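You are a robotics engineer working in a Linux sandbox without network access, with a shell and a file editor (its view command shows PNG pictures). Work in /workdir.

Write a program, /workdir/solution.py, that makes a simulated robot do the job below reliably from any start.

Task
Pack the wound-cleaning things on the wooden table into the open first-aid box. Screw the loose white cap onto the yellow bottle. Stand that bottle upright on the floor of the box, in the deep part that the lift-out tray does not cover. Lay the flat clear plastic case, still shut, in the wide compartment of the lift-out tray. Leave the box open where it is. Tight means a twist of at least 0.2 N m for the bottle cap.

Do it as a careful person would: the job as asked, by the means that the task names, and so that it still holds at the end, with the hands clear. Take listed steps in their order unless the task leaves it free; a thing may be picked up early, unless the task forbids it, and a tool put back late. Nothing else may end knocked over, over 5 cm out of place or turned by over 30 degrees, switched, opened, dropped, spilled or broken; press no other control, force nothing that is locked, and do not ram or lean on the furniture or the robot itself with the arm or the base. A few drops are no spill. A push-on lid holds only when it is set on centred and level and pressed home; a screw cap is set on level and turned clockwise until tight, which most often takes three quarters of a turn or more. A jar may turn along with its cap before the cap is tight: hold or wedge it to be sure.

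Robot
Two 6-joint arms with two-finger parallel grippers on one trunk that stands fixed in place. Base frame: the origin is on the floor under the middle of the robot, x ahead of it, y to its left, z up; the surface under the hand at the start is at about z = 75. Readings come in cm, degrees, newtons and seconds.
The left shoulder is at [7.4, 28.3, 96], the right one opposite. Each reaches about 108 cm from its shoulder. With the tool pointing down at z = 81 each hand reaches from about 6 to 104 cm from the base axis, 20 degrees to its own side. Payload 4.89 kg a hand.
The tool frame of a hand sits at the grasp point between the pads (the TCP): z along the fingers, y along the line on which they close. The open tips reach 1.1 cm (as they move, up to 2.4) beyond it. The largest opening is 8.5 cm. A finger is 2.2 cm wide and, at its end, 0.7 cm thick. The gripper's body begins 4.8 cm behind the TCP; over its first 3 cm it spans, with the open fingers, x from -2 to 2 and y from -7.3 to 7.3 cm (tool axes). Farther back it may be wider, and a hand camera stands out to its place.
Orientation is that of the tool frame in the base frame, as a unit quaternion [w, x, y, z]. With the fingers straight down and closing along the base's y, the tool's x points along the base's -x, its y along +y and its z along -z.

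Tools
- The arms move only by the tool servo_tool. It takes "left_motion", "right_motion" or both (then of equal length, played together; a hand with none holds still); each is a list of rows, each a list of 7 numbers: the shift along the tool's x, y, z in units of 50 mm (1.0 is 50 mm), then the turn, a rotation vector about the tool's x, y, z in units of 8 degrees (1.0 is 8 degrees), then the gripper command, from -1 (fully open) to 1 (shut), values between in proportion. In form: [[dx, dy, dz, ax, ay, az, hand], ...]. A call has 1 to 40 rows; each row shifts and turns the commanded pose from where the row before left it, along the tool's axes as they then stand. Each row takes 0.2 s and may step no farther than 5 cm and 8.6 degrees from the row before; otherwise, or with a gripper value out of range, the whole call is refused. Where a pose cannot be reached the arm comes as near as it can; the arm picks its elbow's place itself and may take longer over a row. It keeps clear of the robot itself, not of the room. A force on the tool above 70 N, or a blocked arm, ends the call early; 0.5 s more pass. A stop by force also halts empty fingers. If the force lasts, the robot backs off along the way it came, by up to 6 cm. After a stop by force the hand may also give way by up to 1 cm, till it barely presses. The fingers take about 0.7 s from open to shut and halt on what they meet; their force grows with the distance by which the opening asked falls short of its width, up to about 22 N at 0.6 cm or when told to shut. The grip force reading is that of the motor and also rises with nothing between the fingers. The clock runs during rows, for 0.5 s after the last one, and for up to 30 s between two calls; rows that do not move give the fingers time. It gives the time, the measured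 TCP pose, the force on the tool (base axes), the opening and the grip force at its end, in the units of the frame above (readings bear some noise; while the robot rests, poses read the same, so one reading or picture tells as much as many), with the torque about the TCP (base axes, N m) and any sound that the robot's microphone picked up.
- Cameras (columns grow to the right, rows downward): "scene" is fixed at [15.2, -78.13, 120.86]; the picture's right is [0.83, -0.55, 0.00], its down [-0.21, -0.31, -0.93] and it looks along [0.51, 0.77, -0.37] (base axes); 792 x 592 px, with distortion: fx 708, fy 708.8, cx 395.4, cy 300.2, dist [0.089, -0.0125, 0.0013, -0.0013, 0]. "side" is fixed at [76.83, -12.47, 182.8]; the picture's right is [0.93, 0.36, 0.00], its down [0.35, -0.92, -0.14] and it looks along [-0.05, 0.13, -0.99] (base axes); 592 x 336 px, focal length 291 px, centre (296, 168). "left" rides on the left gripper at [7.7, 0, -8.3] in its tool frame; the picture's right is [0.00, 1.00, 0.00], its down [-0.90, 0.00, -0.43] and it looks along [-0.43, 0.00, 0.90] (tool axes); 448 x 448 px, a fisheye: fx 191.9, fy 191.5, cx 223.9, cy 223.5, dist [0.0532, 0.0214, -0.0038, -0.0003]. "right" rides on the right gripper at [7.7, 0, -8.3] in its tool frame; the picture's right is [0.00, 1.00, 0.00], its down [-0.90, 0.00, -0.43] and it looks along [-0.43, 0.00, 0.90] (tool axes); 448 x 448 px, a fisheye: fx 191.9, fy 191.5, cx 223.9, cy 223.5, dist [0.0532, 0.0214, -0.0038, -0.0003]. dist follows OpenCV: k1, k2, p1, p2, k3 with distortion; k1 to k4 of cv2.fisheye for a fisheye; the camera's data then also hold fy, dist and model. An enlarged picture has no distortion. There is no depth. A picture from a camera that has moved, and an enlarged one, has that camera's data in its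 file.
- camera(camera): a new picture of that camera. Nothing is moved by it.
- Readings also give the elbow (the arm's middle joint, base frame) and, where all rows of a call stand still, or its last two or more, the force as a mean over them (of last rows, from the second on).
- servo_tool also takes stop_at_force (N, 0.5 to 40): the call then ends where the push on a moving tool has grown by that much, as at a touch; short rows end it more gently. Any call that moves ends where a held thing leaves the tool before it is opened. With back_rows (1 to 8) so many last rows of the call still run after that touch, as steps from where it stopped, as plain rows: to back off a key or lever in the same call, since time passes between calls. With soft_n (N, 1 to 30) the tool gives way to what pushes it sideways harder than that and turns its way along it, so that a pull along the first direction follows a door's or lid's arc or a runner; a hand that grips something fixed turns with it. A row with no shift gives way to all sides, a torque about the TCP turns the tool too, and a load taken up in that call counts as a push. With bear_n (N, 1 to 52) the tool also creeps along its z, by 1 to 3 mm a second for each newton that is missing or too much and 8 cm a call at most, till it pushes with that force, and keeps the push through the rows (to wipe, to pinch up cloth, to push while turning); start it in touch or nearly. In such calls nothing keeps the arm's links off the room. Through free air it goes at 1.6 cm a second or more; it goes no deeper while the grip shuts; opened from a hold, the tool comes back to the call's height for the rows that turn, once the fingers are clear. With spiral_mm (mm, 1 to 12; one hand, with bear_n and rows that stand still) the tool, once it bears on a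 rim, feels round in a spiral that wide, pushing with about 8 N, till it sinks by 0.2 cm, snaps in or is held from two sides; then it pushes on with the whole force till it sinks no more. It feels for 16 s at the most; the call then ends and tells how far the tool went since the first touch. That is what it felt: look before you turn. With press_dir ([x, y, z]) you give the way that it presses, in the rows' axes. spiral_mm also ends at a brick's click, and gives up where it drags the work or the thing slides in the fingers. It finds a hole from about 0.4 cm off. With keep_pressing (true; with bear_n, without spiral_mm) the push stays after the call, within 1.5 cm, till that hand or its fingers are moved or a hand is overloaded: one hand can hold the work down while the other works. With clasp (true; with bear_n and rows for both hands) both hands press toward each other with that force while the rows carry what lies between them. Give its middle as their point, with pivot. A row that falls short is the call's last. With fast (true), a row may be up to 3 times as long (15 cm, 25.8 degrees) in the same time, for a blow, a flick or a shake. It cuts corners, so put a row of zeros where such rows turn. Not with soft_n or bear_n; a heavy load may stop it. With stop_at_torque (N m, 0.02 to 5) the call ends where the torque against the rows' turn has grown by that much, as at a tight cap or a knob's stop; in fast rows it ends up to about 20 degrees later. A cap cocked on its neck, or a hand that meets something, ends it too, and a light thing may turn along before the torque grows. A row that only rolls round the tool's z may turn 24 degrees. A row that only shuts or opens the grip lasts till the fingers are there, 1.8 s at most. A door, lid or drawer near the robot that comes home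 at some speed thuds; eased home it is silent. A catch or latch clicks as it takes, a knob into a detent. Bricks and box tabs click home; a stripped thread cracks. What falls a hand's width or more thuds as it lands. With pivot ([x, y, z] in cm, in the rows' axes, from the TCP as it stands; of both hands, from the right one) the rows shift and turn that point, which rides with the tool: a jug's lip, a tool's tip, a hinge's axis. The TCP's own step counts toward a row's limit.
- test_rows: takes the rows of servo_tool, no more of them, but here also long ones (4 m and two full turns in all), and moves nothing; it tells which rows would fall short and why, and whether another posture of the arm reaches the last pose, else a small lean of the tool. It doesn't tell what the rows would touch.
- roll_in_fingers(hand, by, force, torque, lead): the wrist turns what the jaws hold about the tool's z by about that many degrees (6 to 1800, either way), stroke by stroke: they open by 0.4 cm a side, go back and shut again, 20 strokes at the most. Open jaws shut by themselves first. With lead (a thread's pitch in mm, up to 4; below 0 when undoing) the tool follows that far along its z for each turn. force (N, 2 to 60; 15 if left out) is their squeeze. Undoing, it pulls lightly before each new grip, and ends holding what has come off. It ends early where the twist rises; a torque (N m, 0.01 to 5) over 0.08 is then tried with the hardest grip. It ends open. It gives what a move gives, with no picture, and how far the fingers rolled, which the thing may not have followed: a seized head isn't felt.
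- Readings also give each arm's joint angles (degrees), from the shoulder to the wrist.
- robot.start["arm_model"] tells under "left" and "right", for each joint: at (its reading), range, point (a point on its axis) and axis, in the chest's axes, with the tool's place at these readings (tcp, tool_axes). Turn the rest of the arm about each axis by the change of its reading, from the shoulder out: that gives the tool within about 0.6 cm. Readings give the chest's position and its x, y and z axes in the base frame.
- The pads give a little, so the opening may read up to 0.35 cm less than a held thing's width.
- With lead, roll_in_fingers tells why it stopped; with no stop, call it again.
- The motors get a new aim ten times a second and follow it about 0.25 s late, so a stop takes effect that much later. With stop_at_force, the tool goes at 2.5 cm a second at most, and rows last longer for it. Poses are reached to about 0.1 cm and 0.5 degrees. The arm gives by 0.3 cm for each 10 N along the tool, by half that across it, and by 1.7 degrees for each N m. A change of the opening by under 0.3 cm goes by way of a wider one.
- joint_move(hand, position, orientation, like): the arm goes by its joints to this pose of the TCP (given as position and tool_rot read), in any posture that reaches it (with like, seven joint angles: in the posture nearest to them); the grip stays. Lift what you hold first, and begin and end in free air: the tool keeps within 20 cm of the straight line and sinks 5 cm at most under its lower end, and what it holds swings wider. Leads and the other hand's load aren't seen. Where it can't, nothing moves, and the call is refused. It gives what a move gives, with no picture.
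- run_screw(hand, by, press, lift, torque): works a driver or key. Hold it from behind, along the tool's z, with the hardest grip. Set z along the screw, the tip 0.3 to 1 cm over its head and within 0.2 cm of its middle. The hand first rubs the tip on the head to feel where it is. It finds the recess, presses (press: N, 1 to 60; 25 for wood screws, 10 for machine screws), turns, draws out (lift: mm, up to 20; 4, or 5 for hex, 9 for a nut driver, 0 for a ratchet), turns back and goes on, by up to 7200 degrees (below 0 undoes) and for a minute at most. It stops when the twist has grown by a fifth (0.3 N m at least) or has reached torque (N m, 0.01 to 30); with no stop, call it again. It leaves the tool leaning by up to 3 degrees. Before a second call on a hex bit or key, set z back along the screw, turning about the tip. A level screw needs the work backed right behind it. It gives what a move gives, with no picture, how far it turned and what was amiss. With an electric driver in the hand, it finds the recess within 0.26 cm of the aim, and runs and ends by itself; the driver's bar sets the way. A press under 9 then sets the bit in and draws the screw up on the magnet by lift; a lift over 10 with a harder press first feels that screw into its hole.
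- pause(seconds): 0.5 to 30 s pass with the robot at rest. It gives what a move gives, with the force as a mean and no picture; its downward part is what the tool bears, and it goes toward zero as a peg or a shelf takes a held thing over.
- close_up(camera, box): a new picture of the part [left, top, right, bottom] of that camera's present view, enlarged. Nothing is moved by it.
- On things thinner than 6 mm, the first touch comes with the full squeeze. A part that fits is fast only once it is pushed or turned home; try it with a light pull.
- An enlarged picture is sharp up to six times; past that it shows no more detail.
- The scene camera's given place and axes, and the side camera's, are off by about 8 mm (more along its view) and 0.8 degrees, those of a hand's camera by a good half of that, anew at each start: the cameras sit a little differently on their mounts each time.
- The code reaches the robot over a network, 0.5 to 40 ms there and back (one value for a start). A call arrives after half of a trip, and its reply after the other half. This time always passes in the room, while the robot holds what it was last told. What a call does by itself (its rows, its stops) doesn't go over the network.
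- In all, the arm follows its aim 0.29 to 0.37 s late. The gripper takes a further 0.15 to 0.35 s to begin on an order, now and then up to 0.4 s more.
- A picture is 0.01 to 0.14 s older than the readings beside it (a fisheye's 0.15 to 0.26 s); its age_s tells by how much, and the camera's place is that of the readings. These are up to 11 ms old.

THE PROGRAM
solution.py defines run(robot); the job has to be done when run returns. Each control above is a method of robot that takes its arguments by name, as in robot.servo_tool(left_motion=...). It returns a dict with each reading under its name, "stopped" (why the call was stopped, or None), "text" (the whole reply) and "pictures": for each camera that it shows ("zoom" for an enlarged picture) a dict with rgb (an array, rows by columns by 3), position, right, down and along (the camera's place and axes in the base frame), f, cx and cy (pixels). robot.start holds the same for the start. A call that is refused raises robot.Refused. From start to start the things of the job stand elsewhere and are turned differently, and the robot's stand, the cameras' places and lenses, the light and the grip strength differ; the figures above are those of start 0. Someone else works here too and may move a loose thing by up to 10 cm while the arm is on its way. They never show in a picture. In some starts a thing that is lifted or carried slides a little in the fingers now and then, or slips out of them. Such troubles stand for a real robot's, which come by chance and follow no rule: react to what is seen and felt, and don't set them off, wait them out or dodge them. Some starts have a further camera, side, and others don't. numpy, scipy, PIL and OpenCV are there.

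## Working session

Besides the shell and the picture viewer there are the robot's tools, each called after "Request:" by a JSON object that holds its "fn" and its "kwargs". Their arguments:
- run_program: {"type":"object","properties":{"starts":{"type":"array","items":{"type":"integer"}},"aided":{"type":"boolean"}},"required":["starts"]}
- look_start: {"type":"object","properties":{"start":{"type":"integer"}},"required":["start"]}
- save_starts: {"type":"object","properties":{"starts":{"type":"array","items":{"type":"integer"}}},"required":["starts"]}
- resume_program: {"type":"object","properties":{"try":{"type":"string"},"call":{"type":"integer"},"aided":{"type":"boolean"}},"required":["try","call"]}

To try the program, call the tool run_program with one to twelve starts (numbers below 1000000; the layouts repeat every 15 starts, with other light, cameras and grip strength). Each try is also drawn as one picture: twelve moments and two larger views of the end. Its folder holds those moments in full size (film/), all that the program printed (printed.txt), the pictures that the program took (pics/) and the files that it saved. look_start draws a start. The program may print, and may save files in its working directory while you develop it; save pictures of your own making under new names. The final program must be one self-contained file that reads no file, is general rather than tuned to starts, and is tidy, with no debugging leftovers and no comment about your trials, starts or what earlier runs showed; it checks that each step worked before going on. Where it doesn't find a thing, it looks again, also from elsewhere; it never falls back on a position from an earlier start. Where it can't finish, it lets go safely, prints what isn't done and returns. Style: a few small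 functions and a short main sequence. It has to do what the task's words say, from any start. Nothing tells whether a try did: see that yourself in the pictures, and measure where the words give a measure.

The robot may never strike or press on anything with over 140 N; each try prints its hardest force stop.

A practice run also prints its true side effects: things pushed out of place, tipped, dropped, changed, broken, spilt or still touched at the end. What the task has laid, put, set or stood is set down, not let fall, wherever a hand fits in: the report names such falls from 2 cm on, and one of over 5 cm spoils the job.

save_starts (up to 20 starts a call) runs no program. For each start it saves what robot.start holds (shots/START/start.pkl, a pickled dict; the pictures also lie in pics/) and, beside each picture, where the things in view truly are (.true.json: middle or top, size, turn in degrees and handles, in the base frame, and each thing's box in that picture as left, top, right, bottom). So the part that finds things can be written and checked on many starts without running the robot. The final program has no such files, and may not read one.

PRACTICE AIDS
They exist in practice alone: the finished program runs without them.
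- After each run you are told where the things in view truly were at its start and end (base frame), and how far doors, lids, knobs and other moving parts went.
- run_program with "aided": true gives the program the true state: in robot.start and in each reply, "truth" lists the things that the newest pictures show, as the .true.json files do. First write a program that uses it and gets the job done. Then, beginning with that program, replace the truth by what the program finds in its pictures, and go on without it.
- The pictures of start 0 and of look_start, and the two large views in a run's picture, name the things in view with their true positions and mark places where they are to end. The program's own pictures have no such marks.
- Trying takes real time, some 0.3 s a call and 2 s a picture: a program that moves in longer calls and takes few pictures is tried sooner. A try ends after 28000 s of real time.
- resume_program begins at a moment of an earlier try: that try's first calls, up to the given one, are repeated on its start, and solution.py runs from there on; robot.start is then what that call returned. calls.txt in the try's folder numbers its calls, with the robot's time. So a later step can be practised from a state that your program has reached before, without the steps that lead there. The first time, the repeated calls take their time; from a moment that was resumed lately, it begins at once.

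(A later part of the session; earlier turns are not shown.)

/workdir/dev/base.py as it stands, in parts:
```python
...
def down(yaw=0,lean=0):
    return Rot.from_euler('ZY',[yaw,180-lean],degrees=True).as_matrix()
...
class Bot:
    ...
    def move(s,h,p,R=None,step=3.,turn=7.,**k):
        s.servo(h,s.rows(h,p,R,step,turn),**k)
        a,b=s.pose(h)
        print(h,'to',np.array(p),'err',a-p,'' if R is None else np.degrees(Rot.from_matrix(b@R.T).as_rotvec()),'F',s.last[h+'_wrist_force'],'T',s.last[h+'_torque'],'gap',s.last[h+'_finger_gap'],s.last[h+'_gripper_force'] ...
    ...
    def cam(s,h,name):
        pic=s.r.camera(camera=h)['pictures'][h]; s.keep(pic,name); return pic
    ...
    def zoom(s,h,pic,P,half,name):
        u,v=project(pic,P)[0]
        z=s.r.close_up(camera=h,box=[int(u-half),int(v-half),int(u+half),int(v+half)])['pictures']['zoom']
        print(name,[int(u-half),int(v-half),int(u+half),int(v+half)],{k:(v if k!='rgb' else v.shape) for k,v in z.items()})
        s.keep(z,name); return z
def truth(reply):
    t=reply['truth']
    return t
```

View /tmp/a.png

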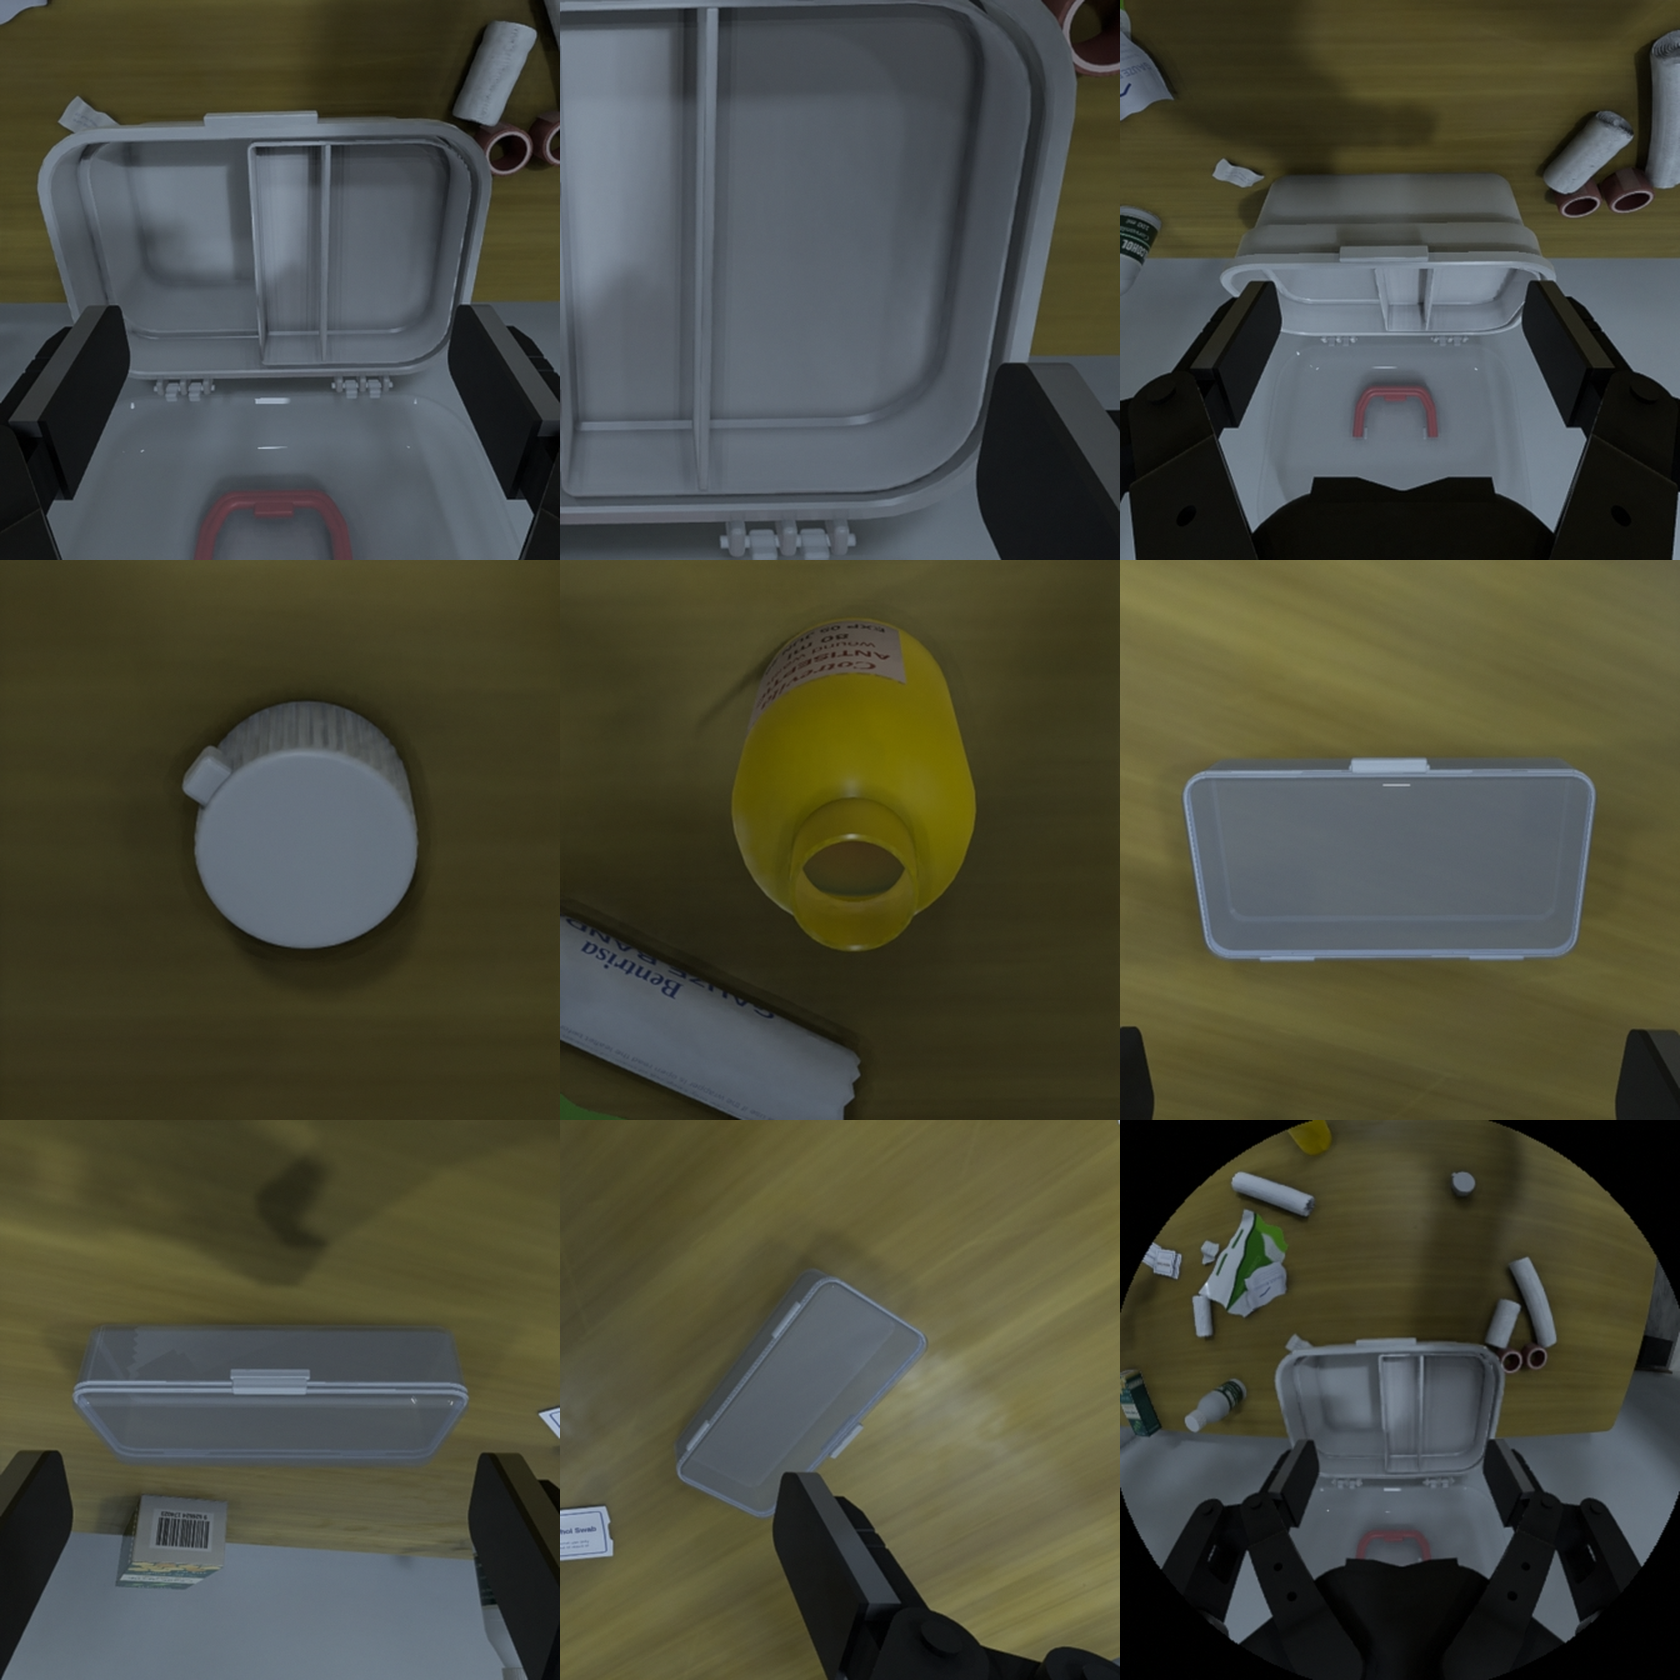

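```bash
cd /workdir; cat > /tmp/e2.py <<'EOF'
def run(robot):
    b=Bot(robot)
    pickle.dump(robot.start['truth'],open('truth.pkl','wb'))
    b.move('left',(55,35,108),down(0,0),4); b.move('right',(55,-35,108),down(0,0),4)
    for h,s in (('right',-1),('left',1)):
        for i,(p,yaw,lean) in enumerate([((62,s*32,104),0,0),((66,s*10,100),-80*s,0),((66,s*10,100),0,-15),((62,s*18,98),80*s,0),((56,s*10,100),0,25)]):
            b.move(h,p,down(yaw,lean),4,8); b.cam(h,f'{h}{i}')
        if h=='right': b.move(h,(55,-35,108),down(0,0),4)
    T={t['name']:t for t in robot.start['truth']}
    c=np.array(T['wide tray well']['top'])
    for i,(d,yaw,lean) in enumerate([((-6,0,18),0,0),((-8,-12,18),0,10),((-8,-6,16),-40,10),((-12,0,14),0,20),((-8,-4,16),30,10)]):
        b.move('left',c+d,down(yaw,lean),4,8); p=b.cam('left',f'box{i}')
        b.zoom('left',p,c+(0,-2,2),62,f'box{i}_z'); b.zoom('left',p,c+(0,-12,2),62,f'box{i}_w')
EOF
cat dev/base.py /tmp/e2.py > solution.py
```

```text
(no output)
```

Request:
{"fn": "run_program", "kwargs": {"starts": [0,4,7,8], "aided": true}}

```text
start 0: the program ran to its end; ended at 42 s after 43 calls; force stops 0; side effects: none; picture: runs/003_start0/film.png
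truly, at the start (base frame, cm): antiseptic bottle middle [54.8, 4.3, 79.7], turned -70.0 degrees; first-aid box well top [90.6, 8.3, 75.3], turned -89.0 degrees; clear plastic case middle [64.7, -42.4, 76.1], turned -71.0 degrees; wide tray well top [90.3, 21.4, 81.8], turned -89.0 degrees; bottle cap middle [62.0, 22.9, 75.9], turned -90.0 degrees; long wrapped bandage middle [61.6, -1.6, 76.2]; paper scrap middle [67.8, -13.3, 75.4]; iodine swab sachet middle [67.0, -23.1, 75.8]; long gauze roll middle [76.9, 34.0, 76.3]; alcohol swab sachet middle [67.5, -22.5, 75.2]; alcohol swab sachet middle [64.6, -27.3, 75.2]; torn foil wrapper middle [71.2, -6.9, 75.3]; short gauze roll middle [80.2, 29.2, 76.4]; short wrapped bandage middle [77.1, -15.5, 76.3]; torn paper sleeve middle [74.1, -3.6, 75.4]; plaster tape roll middle [84.7, 35.0, 76.2], turned 132.0 degrees
truly, at the end (base frame, cm): antiseptic bottle middle [54.8, 4.3, 79.7], turned -70.0 degrees; first-aid box well top [90.6, 8.3, 75.3], turned -89.0 degrees; clear plastic case middle [64.7, -42.4, 76.1], turned -71.0 degrees; wide tray well top [90.3, 21.4, 81.8], turned -89.0 degrees; lift-out tray middle [90.4, 19.4, 83.1], turned -89.0 degrees; first-aid box middle [90.7, 13.9, 80.2], turned -89.0 degrees; first-aid box lid middle [103.9, 14.2, 94.2], turned to 96.8 degrees (shut 0.0, open 90.0); red latch middle [103.3, 14.1, 105.7], turned to 70.1 degrees (shut 0.0, open 70.0); red carry handle middle [105.2, 14.1, 91.1], turned to 0.4 degrees (shut 0.0, open 90.0); short gauze roll middle [80.2, 29.2, 76.4]; plaster tape roll middle [85.4, 30.8, 76.2], turned 132.0 degrees; long gauze roll middle [76.9, 34.0, 76.3]; plaster tape roll middle [84.7, 35.0, 76.2], turned 132.0 degrees; paper scrap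 middle [83.7, 0.4, 75.3]; bottle cap middle [62.0, 22.9, 75.9], turned -90.0 degrees; torn paper sleeve middle [74.1, -3.6, 75.4]
truly, parts that move: clear case lid turns from 0 (shut) to 95 (open) degrees: -0 at the start, -0 to -0 on the way, -0 at the end; red latch turns from 0 (shut) to 70 (open) degrees: 70.1 at the start, 70.1 to 70.1 on the way, 70.1 at the end; first-aid box lid turns from 0 (shut) to 90 (open) degrees: 96.8 at the start, 96.8 to 96.8 on the way, 96.8 at the end; red carry handle turns from 0 (shut) to 90 (open) degrees: 0.4 at the start, 0.4 to 0.4 on the way, 0.4 at the end
 gap 8.54 0.1 t 36.4
box1_z [227, 166, 351, 290] {'position': array([ 73.32,   9.35, 106.38]), 'right': array([-0.,  1., -0.]), 'down': array([0.82, 0.  , 0.58]), 'along': array([ 0.58, -0.  , -0.82]), 'f': 584.3, 'cx': -9.6, 'cy': 206.7, 'age_s': 0.16, 'rgb': (448, 448, 3)}
box1_w [162, 166, 286, 290] {'position': array([ 73.32,   9.35, 106.38]), 'right': array([-0.,  1., -0.]), 'down': array([0.82, 0.  , 0.58]), 'along': array([ 0.58, -0.  , -0.82]), 'f': 649.7, 'cx': 223.4, 'cy': 206.6, 'age_s': 0.157, 'rgb': (448, 448, 3)}
left to [82.3 15.4 97.8] err [-0.09  0.04  0.03] [ 0.05 -0.15 -0.02] F [-0.4, 0.2, -0.5] T [0.02, 0.0, -0.03] gap 8.54 0.0 t 38.1
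box2_z [224, 148, 348, 272] {'position': array([ 75.26,  21.31, 104.56]), 'right': array([0.64, 0.77, 0.  ]), 'down': array([ 0.62, -0.52,  0.58]), 'along': array([ 0.45, -0.37, -0.81]), 'f': 583.8, 'cx': -0.6, 'cy': 275.1, 'age_s': 0.172, 'rgb': (448, 448, 3)}
box2_w [165, 185, 289, 309] {'position': array([ 75.28,  21.31, 104.55]), 'right': array([0.64, 0.77, 0.  ]), 'down': array([ 0.62, -0.52,  0.58]), 'along': array([ 0.45, -0.37, -0.81]), 'f': 634.8, 'cx': 212.0, 'cy': 135.4, 'age_s': 0.189, 'rgb': (448, 448, 3)}
left to [78.3 21.4 95.8] err [-0.01  0.01  0.09] [-0.06 -0.15  0.34] F [-0.2, -0.5, -0.1] T [-0.03, 0.01, 0.02] gap 8.54 0.0 t 40.1
box3_z [147, 183, 271, 307] {'position': array([ 68.19,  21.41, 100.92]), 'right': array([-0.01,  1.  , -0.  ]), 'down': array([0.7 , 0.01, 0.71]), 'along': array([ 0.71,  0.01, -0.7 ]), 'f': 633.2, 'cx': 280.9, 'cy': 141.9, 'age_s': 0.172, 'rgb': (448, 448, 3)}
box3_w [82, 182, 206, 306] {'position': array([ 68.19,  21.41, 100.91]), 'right': array([-0.01,  1.  , -0.  ]), 'down': array([0.7 , 0.01, 0.71]), 'along': array([ 0.71,  0.01, -0.7 ]), 'f': 538.7, 'cx': 498.2, 'cy': 148.3, 'age_s': 0.158, 'rgb': (448, 448, 3)}
left to [82.3 17.4 97.8] err [ 0.13 -0.01 -0.13] [ 0.17  0.08 -0.21] F [-0.1, -0.2, 0.4] T [0.0, -0.01, -0.01] gap 8.54 0.1 t 41.6
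box4_z [145, 174, 269, 298] {'position': array([ 74.6 ,  12.89, 104.41]), 'right': array([-0.5 ,  0.87,  0.  ]), 'down': array([0.71, 0.4 , 0.58]), 'along': array([ 0.5 ,  0.29, -0.81]), 'f': 636.5, 'cx': 288.1, 'cy': 176.0, 'age_s': 0.163, 'rgb': (448, 448, 3)}
box4_w [77, 143, 201, 267] {'position': array([ 74.6 ,  12.89, 104.4 ]), 'right': array([-0.5 ,  0.87,  0.  ]), 'down': array([0.71, 0.4 , 0.58]), 'along': array([ 0.5 ,  0.29, -0.81]), 'f': 528.8, 'cx': 511.4, 'cy': 291.4, 'age_s': 0.16, 'rgb': (448, 448, 3)}

start 4: the program ran to its end; ended at 42 s after 43 calls; force stops 0; side effects: none; picture: runs/003_start4/film.png
truly, at the start (base frame, cm): antiseptic bottle middle [50.7, 28.8, 79.7], turned 147.0 degrees; first-aid box well top [85.6, 8.3, 75.3], turned -89.0 degrees; clear plastic case middle [76.3, -28.7, 76.1], turned 154.0 degrees; wide tray well top [85.3, 21.4, 81.8], turned -89.0 degrees; long wrapped bandage middle [56.6, -1.6, 76.2]; bottle cap middle [57.0, 22.9, 75.9], turned -90.0 degrees; long gauze roll middle [71.9, 34.0, 76.3]; paper scrap middle [62.8, -13.3, 75.4]; torn foil wrapper middle [66.2, -6.9, 75.3]; short gauze roll middle [75.2, 29.2, 76.4]; torn paper sleeve middle [69.1, -3.6, 75.4]; iodine swab sachet middle [62.0, -23.1, 75.8]; alcohol swab sachet middle [62.5, -22.5, 75.2]; plaster tape roll middle [79.7, 35.0, 76.2], turned 132.0 degrees; plaster tape roll middle [80.4, 30.8, 76.2], turned 132.0 degrees
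truly, at the end (base frame, cm): antiseptic bottle middle [50.7, 28.8, 79.7], turned 147.0 degrees; first-aid box well top [85.6, 8.3, 75.3], turned -89.0 degrees; clear plastic case middle [76.3, -28.7, 76.1], turned 154.0 degrees; wide tray well top [85.3, 21.4, 81.8], turned -89.0 degrees; lift-out tray middle [85.4, 19.4, 83.1], turned -89.0 degrees; first-aid box middle [85.7, 13.9, 80.2], turned -89.0 degrees; first-aid box lid middle [98.9, 14.2, 94.2], turned to 96.8 degrees (shut 0.0, open 90.0); red latch middle [98.3, 14.1, 105.7], turned to 70.1 degrees (shut 0.0, open 70.0); red carry handle middle [100.2, 14.1, 91.1], turned to 0.4 degrees (shut 0.0, open 90.0); short gauze roll middle [75.2, 29.2, 76.4]; plaster tape roll middle [80.4, 30.8, 76.2], turned 132.0 degrees; long gauze roll middle [71.9, 34.0, 76.3]; plaster tape roll middle [79.7, 35.0, 76.2], turned 132.0 degrees; paper scrap middle [78.7, 0.4, 75.3]; bottle cap middle [57.0, 22.9, 75.9], turned -90.0 degrees; torn paper sleeve middle [69.1, -3.6, 75.4]
truly, parts that move: clear case lid turns from 0 (shut) to 95 (open) degrees: -0 at the start, -0 to -0 on the way, -0 at the end; red latch turns from 0 (shut) to 70 (open) degrees: 70.1 at the start, 70.1 to 70.1 on the way, 70.1 at the end; first-aid box lid turns from 0 (shut) to 90 (open) degrees: 96.8 at the start, 96.8 to 96.8 on the way, 96.8 at the end; red carry handle turns from 0 (shut) to 90 (open) degrees: 0.4 at the start, 0.4 to 0.4 on the way, 0.4 at the end
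.54 0.0 t 35.7
box1_z [229, 163, 353, 287] {'position': array([ 68.53,   9.08, 106.76]), 'right': array([ 0.,  1., -0.]), 'down': array([0.81, 0.  , 0.58]), 'along': array([ 0.58, -0.  , -0.81]), 'f': 582.3, 'cx': -15.8, 'cy': 218.2, 'age_s': 0.167, 'rgb': (448, 448, 3)}
box1_w [164, 163, 288, 287] {'position': array([ 68.53,   9.09, 106.75]), 'right': array([ 0.,  1., -0.]), 'down': array([0.81, 0.  , 0.58]), 'along': array([ 0.58, -0.  , -0.81]), 'f': 650.4, 'cx': 215.7, 'cy': 218.0, 'age_s': 0.174, 'rgb': (448, 448, 3)}
left to [77.3 15.4 97.8] err [-0.03  0.35 -0.13] [-0.23 -0.17  0.18] F [-0.2, 0.4, -0.6] T [0.0, 0.05, -0.01] gap 8.54 0.2 t 37.8
box2_z [223, 150, 347, 274] {'position': array([ 70.27,  21.61, 104.32]), 'right': array([ 0.64,  0.77, -0.  ]), 'down': array([ 0.62, -0.52,  0.58]), 'along': array([ 0.45, -0.38, -0.81]), 'f': 587.2, 'cx': 2.8, 'cy': 267.8, 'age_s': 0.173, 'rgb': (448, 448, 3)}
box2_w [164, 186, 288, 310] {'position': array([ 70.27,  21.6 , 104.32]), 'right': array([ 0.64,  0.77, -0.  ]), 'down': array([ 0.62, -0.52,  0.58]), 'along': array([ 0.45, -0.38, -0.81]), 'f': 634.3, 'cx': 215.8, 'cy': 131.7, 'age_s': 0.19, 'rgb': (448, 448, 3)}
left to [73.3 21.4 95.8] err [ 0.11  0.17 -0.01] [ 0.15  0.08 -0.21] F [-0.4, -0.9, -0.3] T [-0.01, -0.01, -0.01] gap 8.54 0.0 t 39.8
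box3_z [147, 184, 271, 308] {'position': array([ 63.32,  21.64, 100.85]), 'right': array([0.01, 1.  , 0.  ]), 'down': array([ 0.7 , -0.01,  0.71]), 'along': array([ 0.71, -0.  , -0.7 ]), 'f': 632.0, 'cx': 280.7, 'cy': 138.3, 'age_s': 0.182, 'rgb': (448, 448, 3)}
box3_w [82, 183, 206, 307] {'position': array([ 63.32,  21.63, 100.85]), 'right': array([0.01, 1.  , 0.  ]), 'down': array([ 0.7 , -0.01,  0.71]), 'along': array([ 0.71, -0.  , -0.7 ]), 'f': 538.3, 'cx': 498.5, 'cy': 144.8, 'age_s': 0.199, 'rgb': (448, 448, 3)}
left to [77.3 17.4 97.8] err [-0.01  0.04  0.09] [0.26 0.09 0.05] F [-0.3, 0.3, -0.5] T [0.03, 0.04, -0.02] gap 8.54 0.0 t 41.4
box4_z [144, 174, 268, 298] {'position': array([ 69.46,  12.94, 104.6 ]), 'right': array([-0.5 ,  0.87,  0.01]), 'down': array([0.71, 0.4 , 0.58]), 'along': array([ 0.5 ,  0.29, -0.81]), 'f': 636.0, 'cx': 291.8, 'cy': 175.8, 'age_s': 0.191, 'rgb': (448, 448, 3)}
box4_w [77, 144, 201, 268] {'position': array([ 69.46,  12.96, 104.6 ]), 'right': array([-0.5 ,  0.87,  0.  ]), 'down': array([0.71, 0.41, 0.58]), 'along': array([ 0.5 ,  0.29, -0.81]), 'f': 529.6, 'cx': 511.6, 'cy': 288.0, 'age_s': 0.185, 'rgb': (448, 448, 3)}

start 7: the program ran to its end; ended at 41 s after 43 calls; force stops 0; side effects: none; picture: runs/003_start7/film.png
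truly, at the start (base frame, cm): antiseptic bottle middle [52.8, 11.5, 79.7], turned -113.0 degrees; first-aid box well top [85.6, 8.3, 75.3], turned -89.0 degrees; clear plastic case middle [57.6, -41.6, 76.1], turned 57.0 degrees; wide tray well top [85.3, 21.4, 81.8], turned -89.0 degrees; bottle cap middle [57.0, 22.9, 75.9], turned -90.0 degrees; long gauze roll middle [71.9, 34.0, 76.3]; short gauze roll middle [75.2, 29.2, 76.4]; plaster tape roll middle [79.7, 35.0, 76.2], turned 132.0 degrees; plaster tape roll middle [80.4, 30.8, 76.2], turned 132.0 degrees; paper scrap middle [62.8, -13.3, 75.4]; iodine swab sachet middle [62.0, -23.1, 75.8]; long wrapped bandage middle [56.6, -1.6, 76.2]; alcohol swab sachet middle [62.5, -22.5, 75.2]; lift-out tray middle [85.4, 19.4, 83.1], turned -89.0 degrees; alcohol swab sachet middle [59.6, -27.3, 75.2]; torn foil wrapper middle [66.2, -6.9, 75.3]
truly, at the end (base frame, cm): antiseptic bottle middle [52.8, 11.5, 79.7], turned -113.0 degrees; first-aid box well top [85.6, 8.3, 75.3], turned -89.0 degrees; clear plastic case middle [57.6, -41.6, 76.1], turned 57.0 degrees; wide tray well top [85.3, 21.4, 81.8], turned -89.0 degrees; lift-out tray middle [85.4, 19.4, 83.1], turned -89.0 degrees; first-aid box middle [85.7, 13.9, 80.2], turned -89.0 degrees; first-aid box lid middle [98.9, 14.2, 94.2], turned to 96.8 degrees (shut 0.0, open 90.0); red latch middle [98.3, 14.1, 105.7], turned to 70.1 degrees (shut 0.0, open 70.0); red carry handle middle [100.2, 14.1, 91.1], turned to 0.4 degrees (shut 0.0, open 90.0); short gauze roll middle [75.2, 29.2, 76.4]; plaster tape roll middle [80.4, 30.8, 76.2], turned 132.0 degrees; long gauze roll middle [71.9, 34.0, 76.3]; plaster tape roll middle [79.7, 35.0, 76.2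], turned 132.0 degrees; paper scrap middle [78.7, 0.4, 75.3]; bottle cap middle [57.0, 22.9, 75.9], turned -90.0 degrees; clear case lid middle [57.5, -41.5, 77.8], turned to -0.0 degrees (shut 0.0, open 95.0)
truly, parts that move: clear case lid turns from 0 (shut) to 95 (open) degrees: -0 at the start, -0 to -0 on the way, -0 at the end; red latch turns from 0 (shut) to 70 (open) degrees: 70.1 at the start, 70.1 to 70.1 on the way, 70.1 at the end; first-aid box lid turns from 0 (shut) to 90 (open) degrees: 96.8 at the start, 96.8 to 96.8 on the way, 96.8 at the end; red carry handle turns from 0 (shut) to 90 (open) degrees: 0.4 at the start, 0.4 to 0.4 on the way, 0.4 at the end
 0.0 t 35.1
box1_z [227, 166, 351, 290] {'position': array([ 68.35,   9.15, 106.45]), 'right': array([-0.  ,  1.  ,  0.01]), 'down': array([ 0.82, -0.  ,  0.58]), 'along': array([ 0.58,  0.01, -0.82]), 'f': 584.3, 'cx': -9.6, 'cy': 206.7, 'age_s': 0.197, 'rgb': (448, 448, 3)}
box1_w [161, 166, 285, 290] {'position': array([ 68.35,   9.15, 106.45]), 'right': array([-0.  ,  1.  ,  0.01]), 'down': array([ 0.82, -0.  ,  0.58]), 'along': array([ 0.58,  0.01, -0.82]), 'f': 650.4, 'cx': 227.3, 'cy': 206.6, 'age_s': 0.193, 'rgb': (448, 448, 3)}
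left to [77.3 15.4 97.8] err [-0.1   0.02 -0.06] [ 0.03 -0.28 -0.38] F [-0.4, 0.3, -0.7] T [-0.05, -0.05, -0.01] gap 8.53 0.3 t 37.1
box2_z [225, 148, 349, 272] {'position': array([ 70.24,  21.26, 104.41]), 'right': array([0.65, 0.76, 0.  ]), 'down': array([ 0.62, -0.53,  0.58]), 'along': array([ 0.45, -0.37, -0.81]), 'f': 581.9, 'cx': -3.4, 'cy': 275.1, 'age_s': 0.197, 'rgb': (448, 448, 3)}
box2_w [166, 185, 290, 309] {'position': array([ 70.24,  21.26, 104.41]), 'right': array([0.65, 0.76, 0.  ]), 'down': array([ 0.62, -0.53,  0.58]), 'along': array([ 0.45, -0.37, -0.81]), 'f': 634.8, 'cx': 208.0, 'cy': 135.2, 'age_s': 0.207, 'rgb': (448, 448, 3)}
left to [73.3 21.4 95.8] err [-0.01  0.01  0.15] [-0.02 -0.15  0.11] F [0.9, 0.0, -0.3] T [-0.01, 0.02, -0.02] gap 8.53 0.2 t 39.0
box3_z [147, 183, 271, 307] {'position': array([ 63.15,  21.39, 100.95]), 'right': array([-0.,  1., -0.]), 'down': array([0.7 , 0.  , 0.71]), 'along': array([ 0.71,  0.  , -0.7 ]), 'f': 633.2, 'cx': 280.9, 'cy': 141.9, 'age_s': 0.188, 'rgb': (448, 448, 3)}
box3_w [82, 182, 206, 306] {'position': array([ 63.15,  21.39, 100.95]), 'right': array([-0.,  1., -0.]), 'down': array([0.7 , 0.  , 0.71]), 'along': array([ 0.71,  0.  , -0.7 ]), 'f': 538.7, 'cx': 498.2, 'cy': 148.3, 'age_s': 0.208, 'rgb': (448, 448, 3)}
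left to [77.3 17.4 97.8] err [ 0.01 -0.03 -0.15] [0.12 0.17 0.04] F [-1.0, -0.1, -0.2] T [-0.01, 0.01, -0.03] gap 8.53 0.1 t 40.7
box4_z [145, 175, 269, 299] {'position': array([ 69.46,  12.81, 104.38]), 'right': array([-0.5 ,  0.87,  0.  ]), 'down': array([0.71, 0.41, 0.58]), 'along': array([ 0.5 ,  0.29, -0.82]), 'f': 636.5, 'cx': 288.3, 'cy': 172.1, 'age_s': 0.195, 'rgb': (448, 448, 3)}
box4_w [77, 145, 201, 269] {'position': array([ 69.45,  12.81, 104.39]), 'right': array([-0.5 ,  0.87,  0.  ]), 'down': array([0.71, 0.41, 0.58]), 'along': array([ 0.5 ,  0.29, -0.82]), 'f': 530.4, 'cx': 511.6, 'cy': 284.3, 'age_s': 0.192, 'rgb': (448, 448, 3)}

start 8: the program ran to its end; ended at 42 s after 43 calls; force stops 0; side effects: none; picture: runs/003_start8/film.png
truly, at the start (base frame, cm): antiseptic bottle middle [54.5, 19.3, 79.7], turned 174.0 degrees; first-aid box well top [90.6, 8.3, 75.3], turned -89.0 degrees; clear plastic case middle [64.2, -35.2, 76.1], turned 139.0 degrees; wide tray well top [90.3, 21.4, 81.8], turned -89.0 degrees; long wrapped bandage middle [61.6, -1.6, 76.2]; paper scrap middle [67.8, -13.3, 75.4]; iodine swab sachet middle [67.0, -23.1, 75.8]; alcohol swab sachet middle [67.5, -22.5, 75.2]; torn foil wrapper middle [71.2, -6.9, 75.3]; alcohol swab sachet middle [64.6, -27.3, 75.2]; torn paper sleeve middle [74.1, -3.6, 75.4]; short wrapped bandage middle [77.1, -15.5, 76.3]; clear case lid middle [64.2, -35.2, 77.8], turned to -0.0 degrees (shut 0.0, open 95.0); bottle cap middle [62.0, 22.9, 75.9], turned -90.0 degrees; long gauze roll middle [76.9, 34.0, 76.3]; bottle cap middle [90.4, -12.9, 85.7], turned -140.0 degrees
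truly, at the end (base frame, cm): antiseptic bottle middle [54.5, 19.3, 79.7], turned 174.0 degrees; first-aid box well top [90.6, 8.3, 75.3], turned -89.0 degrees; clear plastic case middle [64.2, -35.2, 76.1], turned 139.0 degrees; wide tray well top [90.3, 21.4, 81.8], turned -89.0 degrees; lift-out tray middle [90.4, 19.4, 83.1], turned -89.0 degrees; first-aid box middle [90.7, 13.9, 80.2], turned -89.0 degrees; first-aid box lid middle [103.9, 14.2, 94.2], turned to 96.8 degrees (shut 0.0, open 90.0); red latch middle [103.3, 14.1, 105.7], turned to 70.1 degrees (shut 0.0, open 70.0); red carry handle middle [105.2, 14.1, 91.1], turned to 0.4 degrees (shut 0.0, open 90.0); short gauze roll middle [80.2, 29.2, 76.4]; plaster tape roll middle [85.4, 30.8, 76.2], turned 132.0 degrees; long gauze roll middle [76.9, 34.0, 76.3]; plaster tape roll middle [84.7, 35.0, 76.2], turned 132.0 degrees; paper scrap middle [83.7, 0.4, 75.3]; bottle cap middle [62.0, 22.9, 75.9], turned -90.0 degrees; torn paper sleeve middle [74.1, -3.6, 75.4]
truly, parts that move: clear case lid turns from 0 (shut) to 95 (open) degrees: -0 at the start, -0 to -0 on the way, -0 at the end; red latch turns from 0 (shut) to 70 (open) degrees: 70.1 at the start, 70.1 to 70.1 on the way, 70.1 at the end; first-aid box lid turns from 0 (shut) to 90 (open) degrees: 96.8 at the start, 96.8 to 96.8 on the way, 96.8 at the end; red carry handle turns from 0 (shut) to 90 (open) degrees: 0.4 at the start, 0.4 to 0.4 on the way, 0.4 at the end
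.51 0.0 t 36.3
box1_z [227, 166, 351, 290] {'position': array([ 73.38,   9.36, 106.57]), 'right': array([-0.01,  1.  , -0.  ]), 'down': array([0.82, 0.01, 0.57]), 'along': array([ 0.57,  0.  , -0.82]), 'f': 584.3, 'cx': -9.6, 'cy': 206.7, 'age_s': 0.233, 'rgb': (448, 448, 3)}
box1_w [162, 166, 286, 290] {'position': array([ 73.38,   9.36, 106.57]), 'right': array([-0.01,  1.  , -0.  ]), 'down': array([0.82, 0.01, 0.57]), 'along': array([ 0.57,  0.  , -0.82]), 'f': 649.7, 'cx': 223.4, 'cy': 206.6, 'age_s': 0.216, 'rgb': (448, 448, 3)}
left to [82.3 15.4 97.8] err [ 0.25 -0.19 -0.04] [-0.09 -0.23 -0.18] F [0.8, 0.3, -0.4] T [0.03, -0.03, 0.0] gap 8.51 0.0 t 38.2
box2_z [225, 145, 349, 269] {'position': array([ 75.66,  21.  , 104.42]), 'right': array([ 0.65,  0.76, -0.  ]), 'down': array([ 0.62, -0.52,  0.58]), 'along': array([ 0.45, -0.38, -0.81]), 'f': 579.5, 'cx': -3.4, 'cy': 286.5, 'age_s': 0.218, 'rgb': (448, 448, 3)}
box2_w [166, 183, 290, 307] {'position': array([ 75.66,  21.  , 104.42]), 'right': array([ 0.64,  0.76, -0.  ]), 'down': array([ 0.62, -0.52,  0.58]), 'along': array([ 0.45, -0.38, -0.81]), 'f': 636.5, 'cx': 208.1, 'cy': 142.5, 'age_s': 0.235, 'rgb': (448, 448, 3)}
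left to [78.3 21.4 95.8] err [-0.09  0.06  0.06] [ 0.23 -0.28  0.04] F [-0.6, 0.3, 0.3] T [0.02, -0.03, 0.03] gap 8.51 0.0 t 40.2
box3_z [147, 184, 271, 308] {'position': array([ 68.13,  21.37, 100.84]), 'right': array([-0.,  1.,  0.]), 'down': array([ 0.7 , -0.  ,  0.72]), 'along': array([ 0.72,  0.  , -0.7 ]), 'f': 632.0, 'cx': 280.7, 'cy': 138.3, 'age_s': 0.223, 'rgb': (448, 448, 3)}
box3_w [82, 183, 206, 307] {'position': array([ 68.13,  21.37, 100.83]), 'right': array([-0.,  1.,  0.]), 'down': array([ 0.7 , -0.  ,  0.72]), 'along': array([ 0.72,  0.  , -0.7 ]), 'f': 538.3, 'cx': 498.5, 'cy': 144.8, 'age_s': 0.206, 'rgb': (448, 448, 3)}
left to [82.3 17.4 97.8] err [ 0.06 -0.17 -0.19] [0.06 0.39 0.05] F [0.0, -0.7, -0.6] T [0.0, 0.01, -0.02] gap 8.51 0.0 t 41.8
box4_z [146, 176, 270, 300] {'position': array([ 74.62,  12.66, 104.36]), 'right': array([-0.5 ,  0.87,  0.  ]), 'down': array([0.71, 0.41, 0.57]), 'along': array([ 0.5 ,  0.29, -0.82]), 'f': 636.5, 'cx': 284.3, 'cy': 168.5, 'age_s': 0.22, 'rgb': (448, 448, 3)}
box4_w [79, 145, 203, 269] {'position': array([ 74.61,  12.66, 104.36]), 'right': array([-0.5 ,  0.87,  0.  ]), 'down': array([0.71, 0.41, 0.57]), 'along': array([ 0.5 ,  0.29, -0.82]), 'f': 535.5, 'cx': 506.6, 'cy': 284.6, 'age_s': 0.237, 'rgb': (448, 448, 3)}
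```

```bash
cd /workdir; cat > dev/cal.py <<'EOF'
import numpy as np, cv2, pickle, sys, time, itertools
from scipy.spatial.transform import Rotation as Rot
from scipy.optimize import least_squares
np.set_printoptions(precision=3,suppress=True,linewidth=160)
class View:
    def __init__(s,pic,fix=np.zeros(6)):
        s.pic=pic; s.rgb=pic['rgb']
        A=np.array([pic['right'],pic['down'],pic['along']],float)
        s.pos=np.array(pic['position'])+fix[:3]@A
        s.axes=Rot.from_rotvec(fix[3:],degrees=True).as_matrix()@A
        s.f=np.array([pic['f'],pic.get('fy',pic['f'])]); s.c=np.array([pic['cx'],pic['cy']])
        s.k=pic['dist'] if pic.get('model')=='fisheye' else None
    def project(s,P):
        q=(np.asarray(P)-s.pos)@s.axes.T
        if s.k is None: return q[...,:2]/np.maximum(q[...,2:],1e-3)*s.f+s.c
        r=np.linalg.norm(q[...,:2],axis=-1,keepdims=True)+1e-9; t=np.arctan2(r,q[...,2:]); k=s.k
        return q[...,:2]/r*t*(1+k[0]*t**2+k[1]*t**4+k[2]*t**6+k[3]*t**8)*s.f+s.c
    def rays(s,uv):
        m=(np.asarray(uv,float)-s.c)/s.f
        if s.k is not None:
            m=cv2.fisheye.undistortPoints(m.reshape(-1,1,2),np.eye(3),np.array(s.k)).reshape(m.shape)
        d=np.concatenate([m,np.ones_like(m[...,:1])],-1)@s.axes
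        return d/np.linalg.norm(d,axis=-1,keepdims=True)
    def hit(s,uv,z):
        d=s.rays(uv); return s.pos+d*(z-s.pos[2])/d[...,2:]
def grid(x0,x1,y0,y1,res,z):
    X,Y=np.meshgrid(np.arange(x0,x1,res),np.arange(y0,y1,res),indexing='ij')
    return np.dstack([X,Y,np.full_like(X,z)])
def sample(img,uv,mode=cv2.INTER_LINEAR):
    return cv2.remap(img,uv.astype(np.float32),None,mode)
def load(f): return pickle.load(open(f,'rb'))
if __name__=='__main__':
    rows=[]
    for h in ('left','right'):
        G=grid(35,100,-45,45,0.2,75)
        rows.append(np.hstack([sample(View(p).rgb,View(p).project(G)) for p in [load(f'runs/003_start4/{h}{i}.pkl') for i in (0,1,3,4)]]))
    cv2.imwrite('/tmp/a.png',np.clip(np.vstack(rows)[...,::-1]*1.5,0,255))
EOF
python3 dev/cal.py; python3 -c "
import pickle
for s in (0,4,7,8):
  for h in ('left','right'):
    p=pickle.load(open(f'/workdir/runs/003_start{s}/{h}0.pkl','rb')); print(s,h,p['f'],p['fy'],p['cx'],p['cy'],p['dist'])"; grep -h -E "STOP|err" runs/003_start0/printed.txt | cut -c1-90 | head -14
```

```text
0 left 191.9 191.5 223.9 223.5 [ 0.0532  0.0214 -0.0038 -0.0003]
0 right 191.9 191.5 223.9 223.5 [ 0.0532  0.0214 -0.0038 -0.0003]
4 left 191.9 191.5 223.9 223.5 [ 0.0532  0.0214 -0.0038 -0.0003]
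4 right 191.9 191.5 223.9 223.5 [ 0.0532  0.0214 -0.0038 -0.0003]
7 left 191.9 191.5 223.9 223.5 [ 0.0532  0.0214 -0.0038 -0.0003]
7 right 191.9 191.5 223.9 223.5 [ 0.0532  0.0214 -0.0038 -0.0003]
8 left 191.9 191.5 223.9 223.5 [ 0.0532  0.0214 -0.0038 -0.0003]
8 right 191.9 191.5 223.9 223.5 [ 0.0532  0.0214 -0.0038 -0.0003]
left to [ 55  35 108] err [-0.09 -0.02  0.04] [0. 0. 0.] F [-0.6, 1.0, 0.0] T [0.04, 0.07,
right to [ 55 -35 108] err [-0.2  -0.06  0.  ] [0.23 0.   0.  ] F [0.2, 0.7, 0.2] T [0.0, 
right to [ 62 -32 104] err [ 0.13  0.02 -0.01] [-0.11  0.11 -0.  ] F [0.3, 0.1, 1.1] T [0.
right to [ 66 -10 100] err [ 0.11 -0.14  0.02] [-0.01 -0.16  0.02] F [-0.2, -0.2, 0.2] T [
right to [ 66 -10 100] err [-0.06  0.09  0.04] [ 0.   -0.07  0.  ] F [0.0, -0.4, -0.6] T [
right to [ 62 -18  98] err [-0.06 -0.01 -0.08] [ 0.16  0.01 -0.18] F [0.9, 0.1, -0.2] T [0
right to [ 56 -10 100] err [-0.03  0.09  0.04] [-0.39  0.04  0.15] F [-0.3, 0.9, 0.5] T [-
right to [ 55 -35 108] err [ 0.01 -0.06 -0.12] [0.23 0.   0.23] F [0.2, 0.0, 0.2] T [0.0, 
left to [ 62  32 104] err [ 0.03 -0.06  0.02] [0.11 0.11 0.  ] F [-0.8, 0.0, 1.0] T [-0.03
left to [ 66  10 100] err [ 0.04  0.02 -0.04] [ 0.03 -0.32 -0.18] F [0.2, -0.8, -0.2] T [0
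left to [ 66  10 100] err [ 0.08  0.02 -0.05] [0.04 0.51 0.34] F [-0.4, -0.2, -0.8] T [0.0
left to [62 18 98] err [0.07 0.11 0.01] [-0.34 -0.13  0.02] F [-0.6, 0.4, 1.0] T [-0.01, -
left to [ 56  10 100] err [-0.1  -0.07  0.03] [ 0.19 -0.18 -0.31] F [-0.2, 0.1, -0.8] T [0
left to [84.3 21.4 99.8] err [-0.05  0.12  0.09] [ 0.11  0.11 -0.11] F [0.3, 0.3, 0.0] T [[ WARN:0@0.825] global loadsave.cpp:1063 imwrite_ Unsupported depth image for selected encoder is fallbacked to CV_8U.
```

View /tmp/a.png

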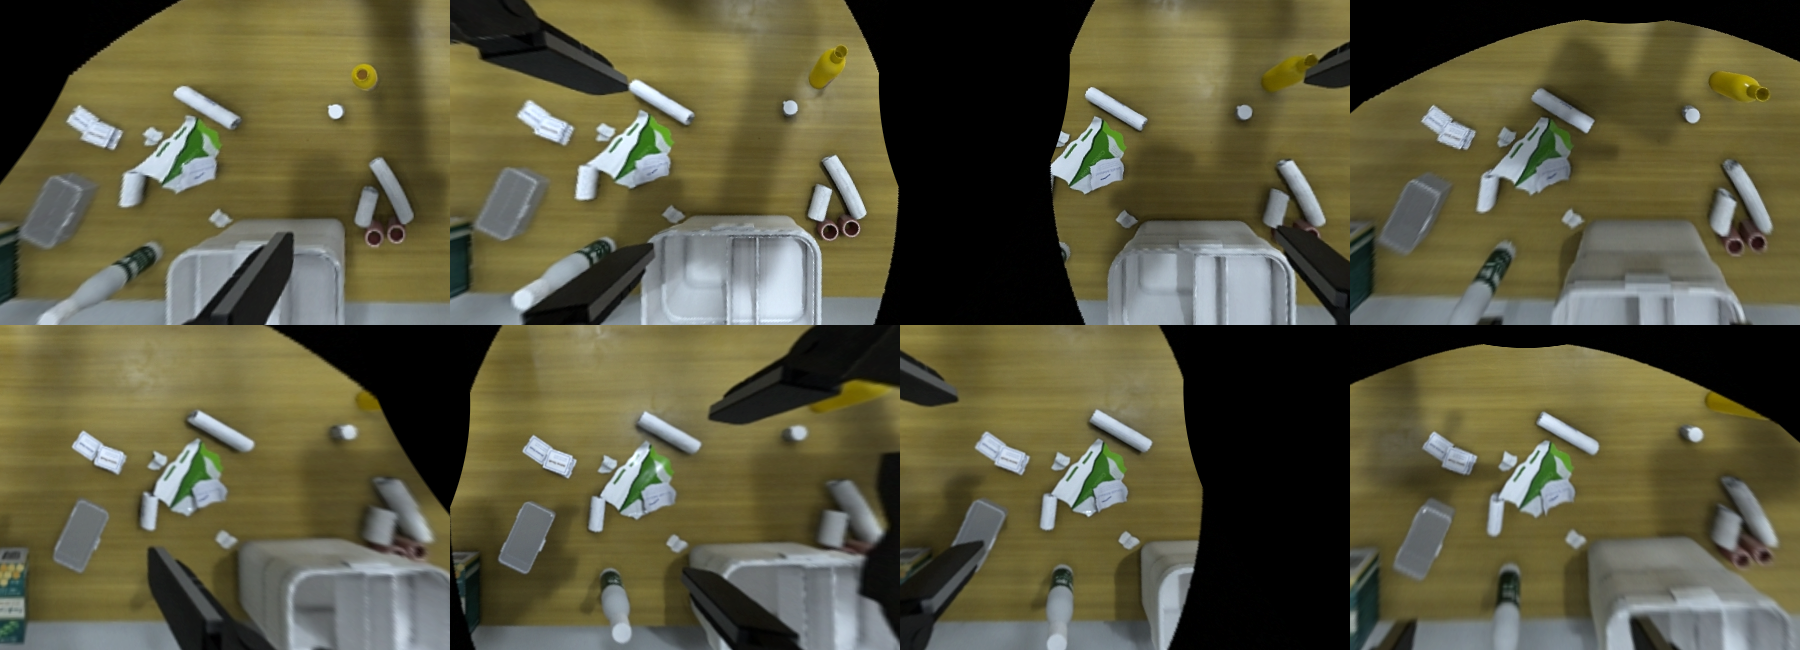

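```bash
cd /workdir; cat > dev/cal2.py <<'EOF'
import sys; sys.path.insert(0,'/workdir/dev')
from cal import *
def texture(v,G):
    uv=v.project(G)
    g=np.log(sample(v.rgb,uv,cv2.INTER_CUBIC).astype(np.float32).mean(2)+8)
    g=cv2.GaussianBlur(g,(0,0),0.8)-cv2.GaussianBlur(g,(0,0),5)
    ok=(np.linalg.norm(uv-v.c,axis=-1)<200)&(uv[...,1]<250)
    return np.clip(128+300*g,0,255).astype(np.uint8),cv2.erode(ok.astype(np.uint8),np.ones((15,15)))
def matches(a,b,G):
    (A,ma),(B,mb)=texture(a,G),texture(b,G)
    p=cv2.goodFeaturesToTrack(A,300,0.01,6,mask=ma&mb,blockSize=7)
    q,ok,_=cv2.calcOpticalFlowPyrLK(A,B,p,None,winSize=(15,15),maxLevel=2)
    r,ok2,_=cv2.calcOpticalFlowPyrLK(B,A,q,None,winSize=(15,15),maxLevel=2)
    good=[ok[i] and ok2[i] and np.linalg.norm(r[i]-p[i])<0.5 and cv2.matchTemplate(cv2.getRectSubPix(A,(15,15),p[i,0].tolist()),cv2.getRectSubPix(B,(15,15),q[i,0].tolist()),cv2.TM_CCOEFF_NORMED)[0,0]>0.8 for i in range(len(p))]
    good=np.array(good,bool); res=G[1,0,0]-G[0,0,0]
    W=lambda m:G[0,0]+np.c_[m[good,0,::-1]*res,np.zeros(good.sum())]
    return a.project(W(p)),b.project(W(q))
def calib(pics):
    G=grid(30,100,-55,50,0.15,75.5)
    M=[(a,b,*matches(View(a),View(b),G)) for a,b in itertools.combinations(pics,2)]
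    def f(x):
        out=[]
        for a,b,ua,ub in M:
            A,B=View(a,x),View(b,x); da,db=A.rays(ua),B.rays(ub); n=np.cross(da,db)
            base=B.pos-A.pos; m=np.cross(base,da); m/=np.linalg.norm(m,axis=1,keepdims=True)
            out.append((m*db).sum(1)*192)
        return np.concatenate(out)
    r=least_squares(f,np.zeros(6),loss='soft_l1',f_scale=0.3)
    r=least_squares(f,r.x,loss='cauchy',f_scale=0.2)
    return r.x,len(r.fun),np.median(abs(r.fun)),np.sqrt(np.diag(np.linalg.inv(r.jac.T@r.jac)))*0.2
if __name__=='__main__':
  out={}
  for s in (0,4,7,8):
    for h in ('left','right'):
        pics=[load(f'runs/003_start{s}/{h}{i}.pkl') for i in range(5)]
        r=calib(pics); print(s,h,*r); out[s,h]=r[0]
        print('    with box views' ,calib(pics+[load(f'runs/003_start{s}/box{i}.pkl') for i in (0,1,2,4)])[0]) if h=='left' else 0
        if h=='left':
            T={t['name']:t for t in load(f'runs/003_start{s}/truth.pkl')}
  pickle.dump(out,open('dev/fix003.pkl','wb'))
EOF
time python3 dev/cal2.py
```

```text
Traceback (most recent call last):
  File "/workdir/dev/cal2.py", line 36, in <module>
    r=calib(pics); print(s,h,*r); out[s,h]=r[0]
  File "/workdir/dev/cal2.py", line 20, in calib
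    M=[(a,b,*matches(View(a),View(b),G)) for a,b in itertools.combinations(pics,2)]
             ~~~~~~~^^^^^^^^^^^^^^^^^^^
  File "/workdir/dev/cal2.py", line 15, in matches
    good=np.array(good,bool); res=G[1,0,0]-G[0,0,0]
ValueError: setting an array element with a sequence. The requested array has an inhomogeneous shape after 1 dimensions. The detected shape was (32,) + inhomogeneous part.

real	0m1.642s
user	0m1.559s
sys	0m0.325s
```

```bash
cd /workdir; sed -i 's/ok\[i\] and ok2\[i\]/ok[i,0] and ok2[i,0]/; s/goodFeaturesToTrack(A,300,0.01,6/goodFeaturesToTrack(A,300,0.002,5/' dev/cal2.py; time python3 dev/cal2.py
```

```text
0 left [-0.255 -0.21  -0.204  1.18  -0.318 -0.665] 955 0.47929148756364537 [0.017 0.027 0.025 0.044 0.03  0.017]
    with box views [-0.057 -0.081  0.416  0.45  -0.015 -0.323]
0 right [ 0.399 -0.358  0.15   0.63  -0.07   0.457] 1346 0.3480807185291903 [0.014 0.03  0.015 0.047 0.024 0.015]
4 left [ 0.072  0.346  0.034 -0.849 -0.859  0.428] 1028 0.3553058190515075 [0.013 0.018 0.018 0.023 0.022 0.014]
    with box views [ 0.168  0.203  0.172 -0.752 -0.727  0.467]
4 right [ 0.166  0.877 -1.124 -0.026 -0.034 -0.71 ] 1471 0.34252175006003327 [0.017 0.028 0.019 0.04  0.026 0.022]
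7 left [-0.594  0.267  0.755 -0.613  0.352 -0.341] 1018 0.39026290370504313 [0.015 0.028 0.023 0.042 0.025 0.016]
    with box views [-0.591 -0.092  0.844 -0.159  0.339 -0.328]
7 right [ 0.696 -0.476 -0.055  1.331 -0.038  0.367] 1455 0.3907095854309013 [0.017 0.029 0.015 0.043 0.028 0.015]
8 left [ 0.421  0.745  0.312 -0.707  0.047 -0.395] 784 0.49935567752478427 [0.02  0.019 0.029 0.029 0.031 0.018]
    with box views [ 0.354  0.546  0.222 -0.309 -0.045 -0.356]
8 right [-0.221  0.249 -0.628  0.041 -0.423  0.49 ] 1385 0.3717683285195541 [0.014 0.026 0.021 0.038 0.023 0.017]
real	1m3.494s
user	1m8.216s
sys	0m4.761s
```

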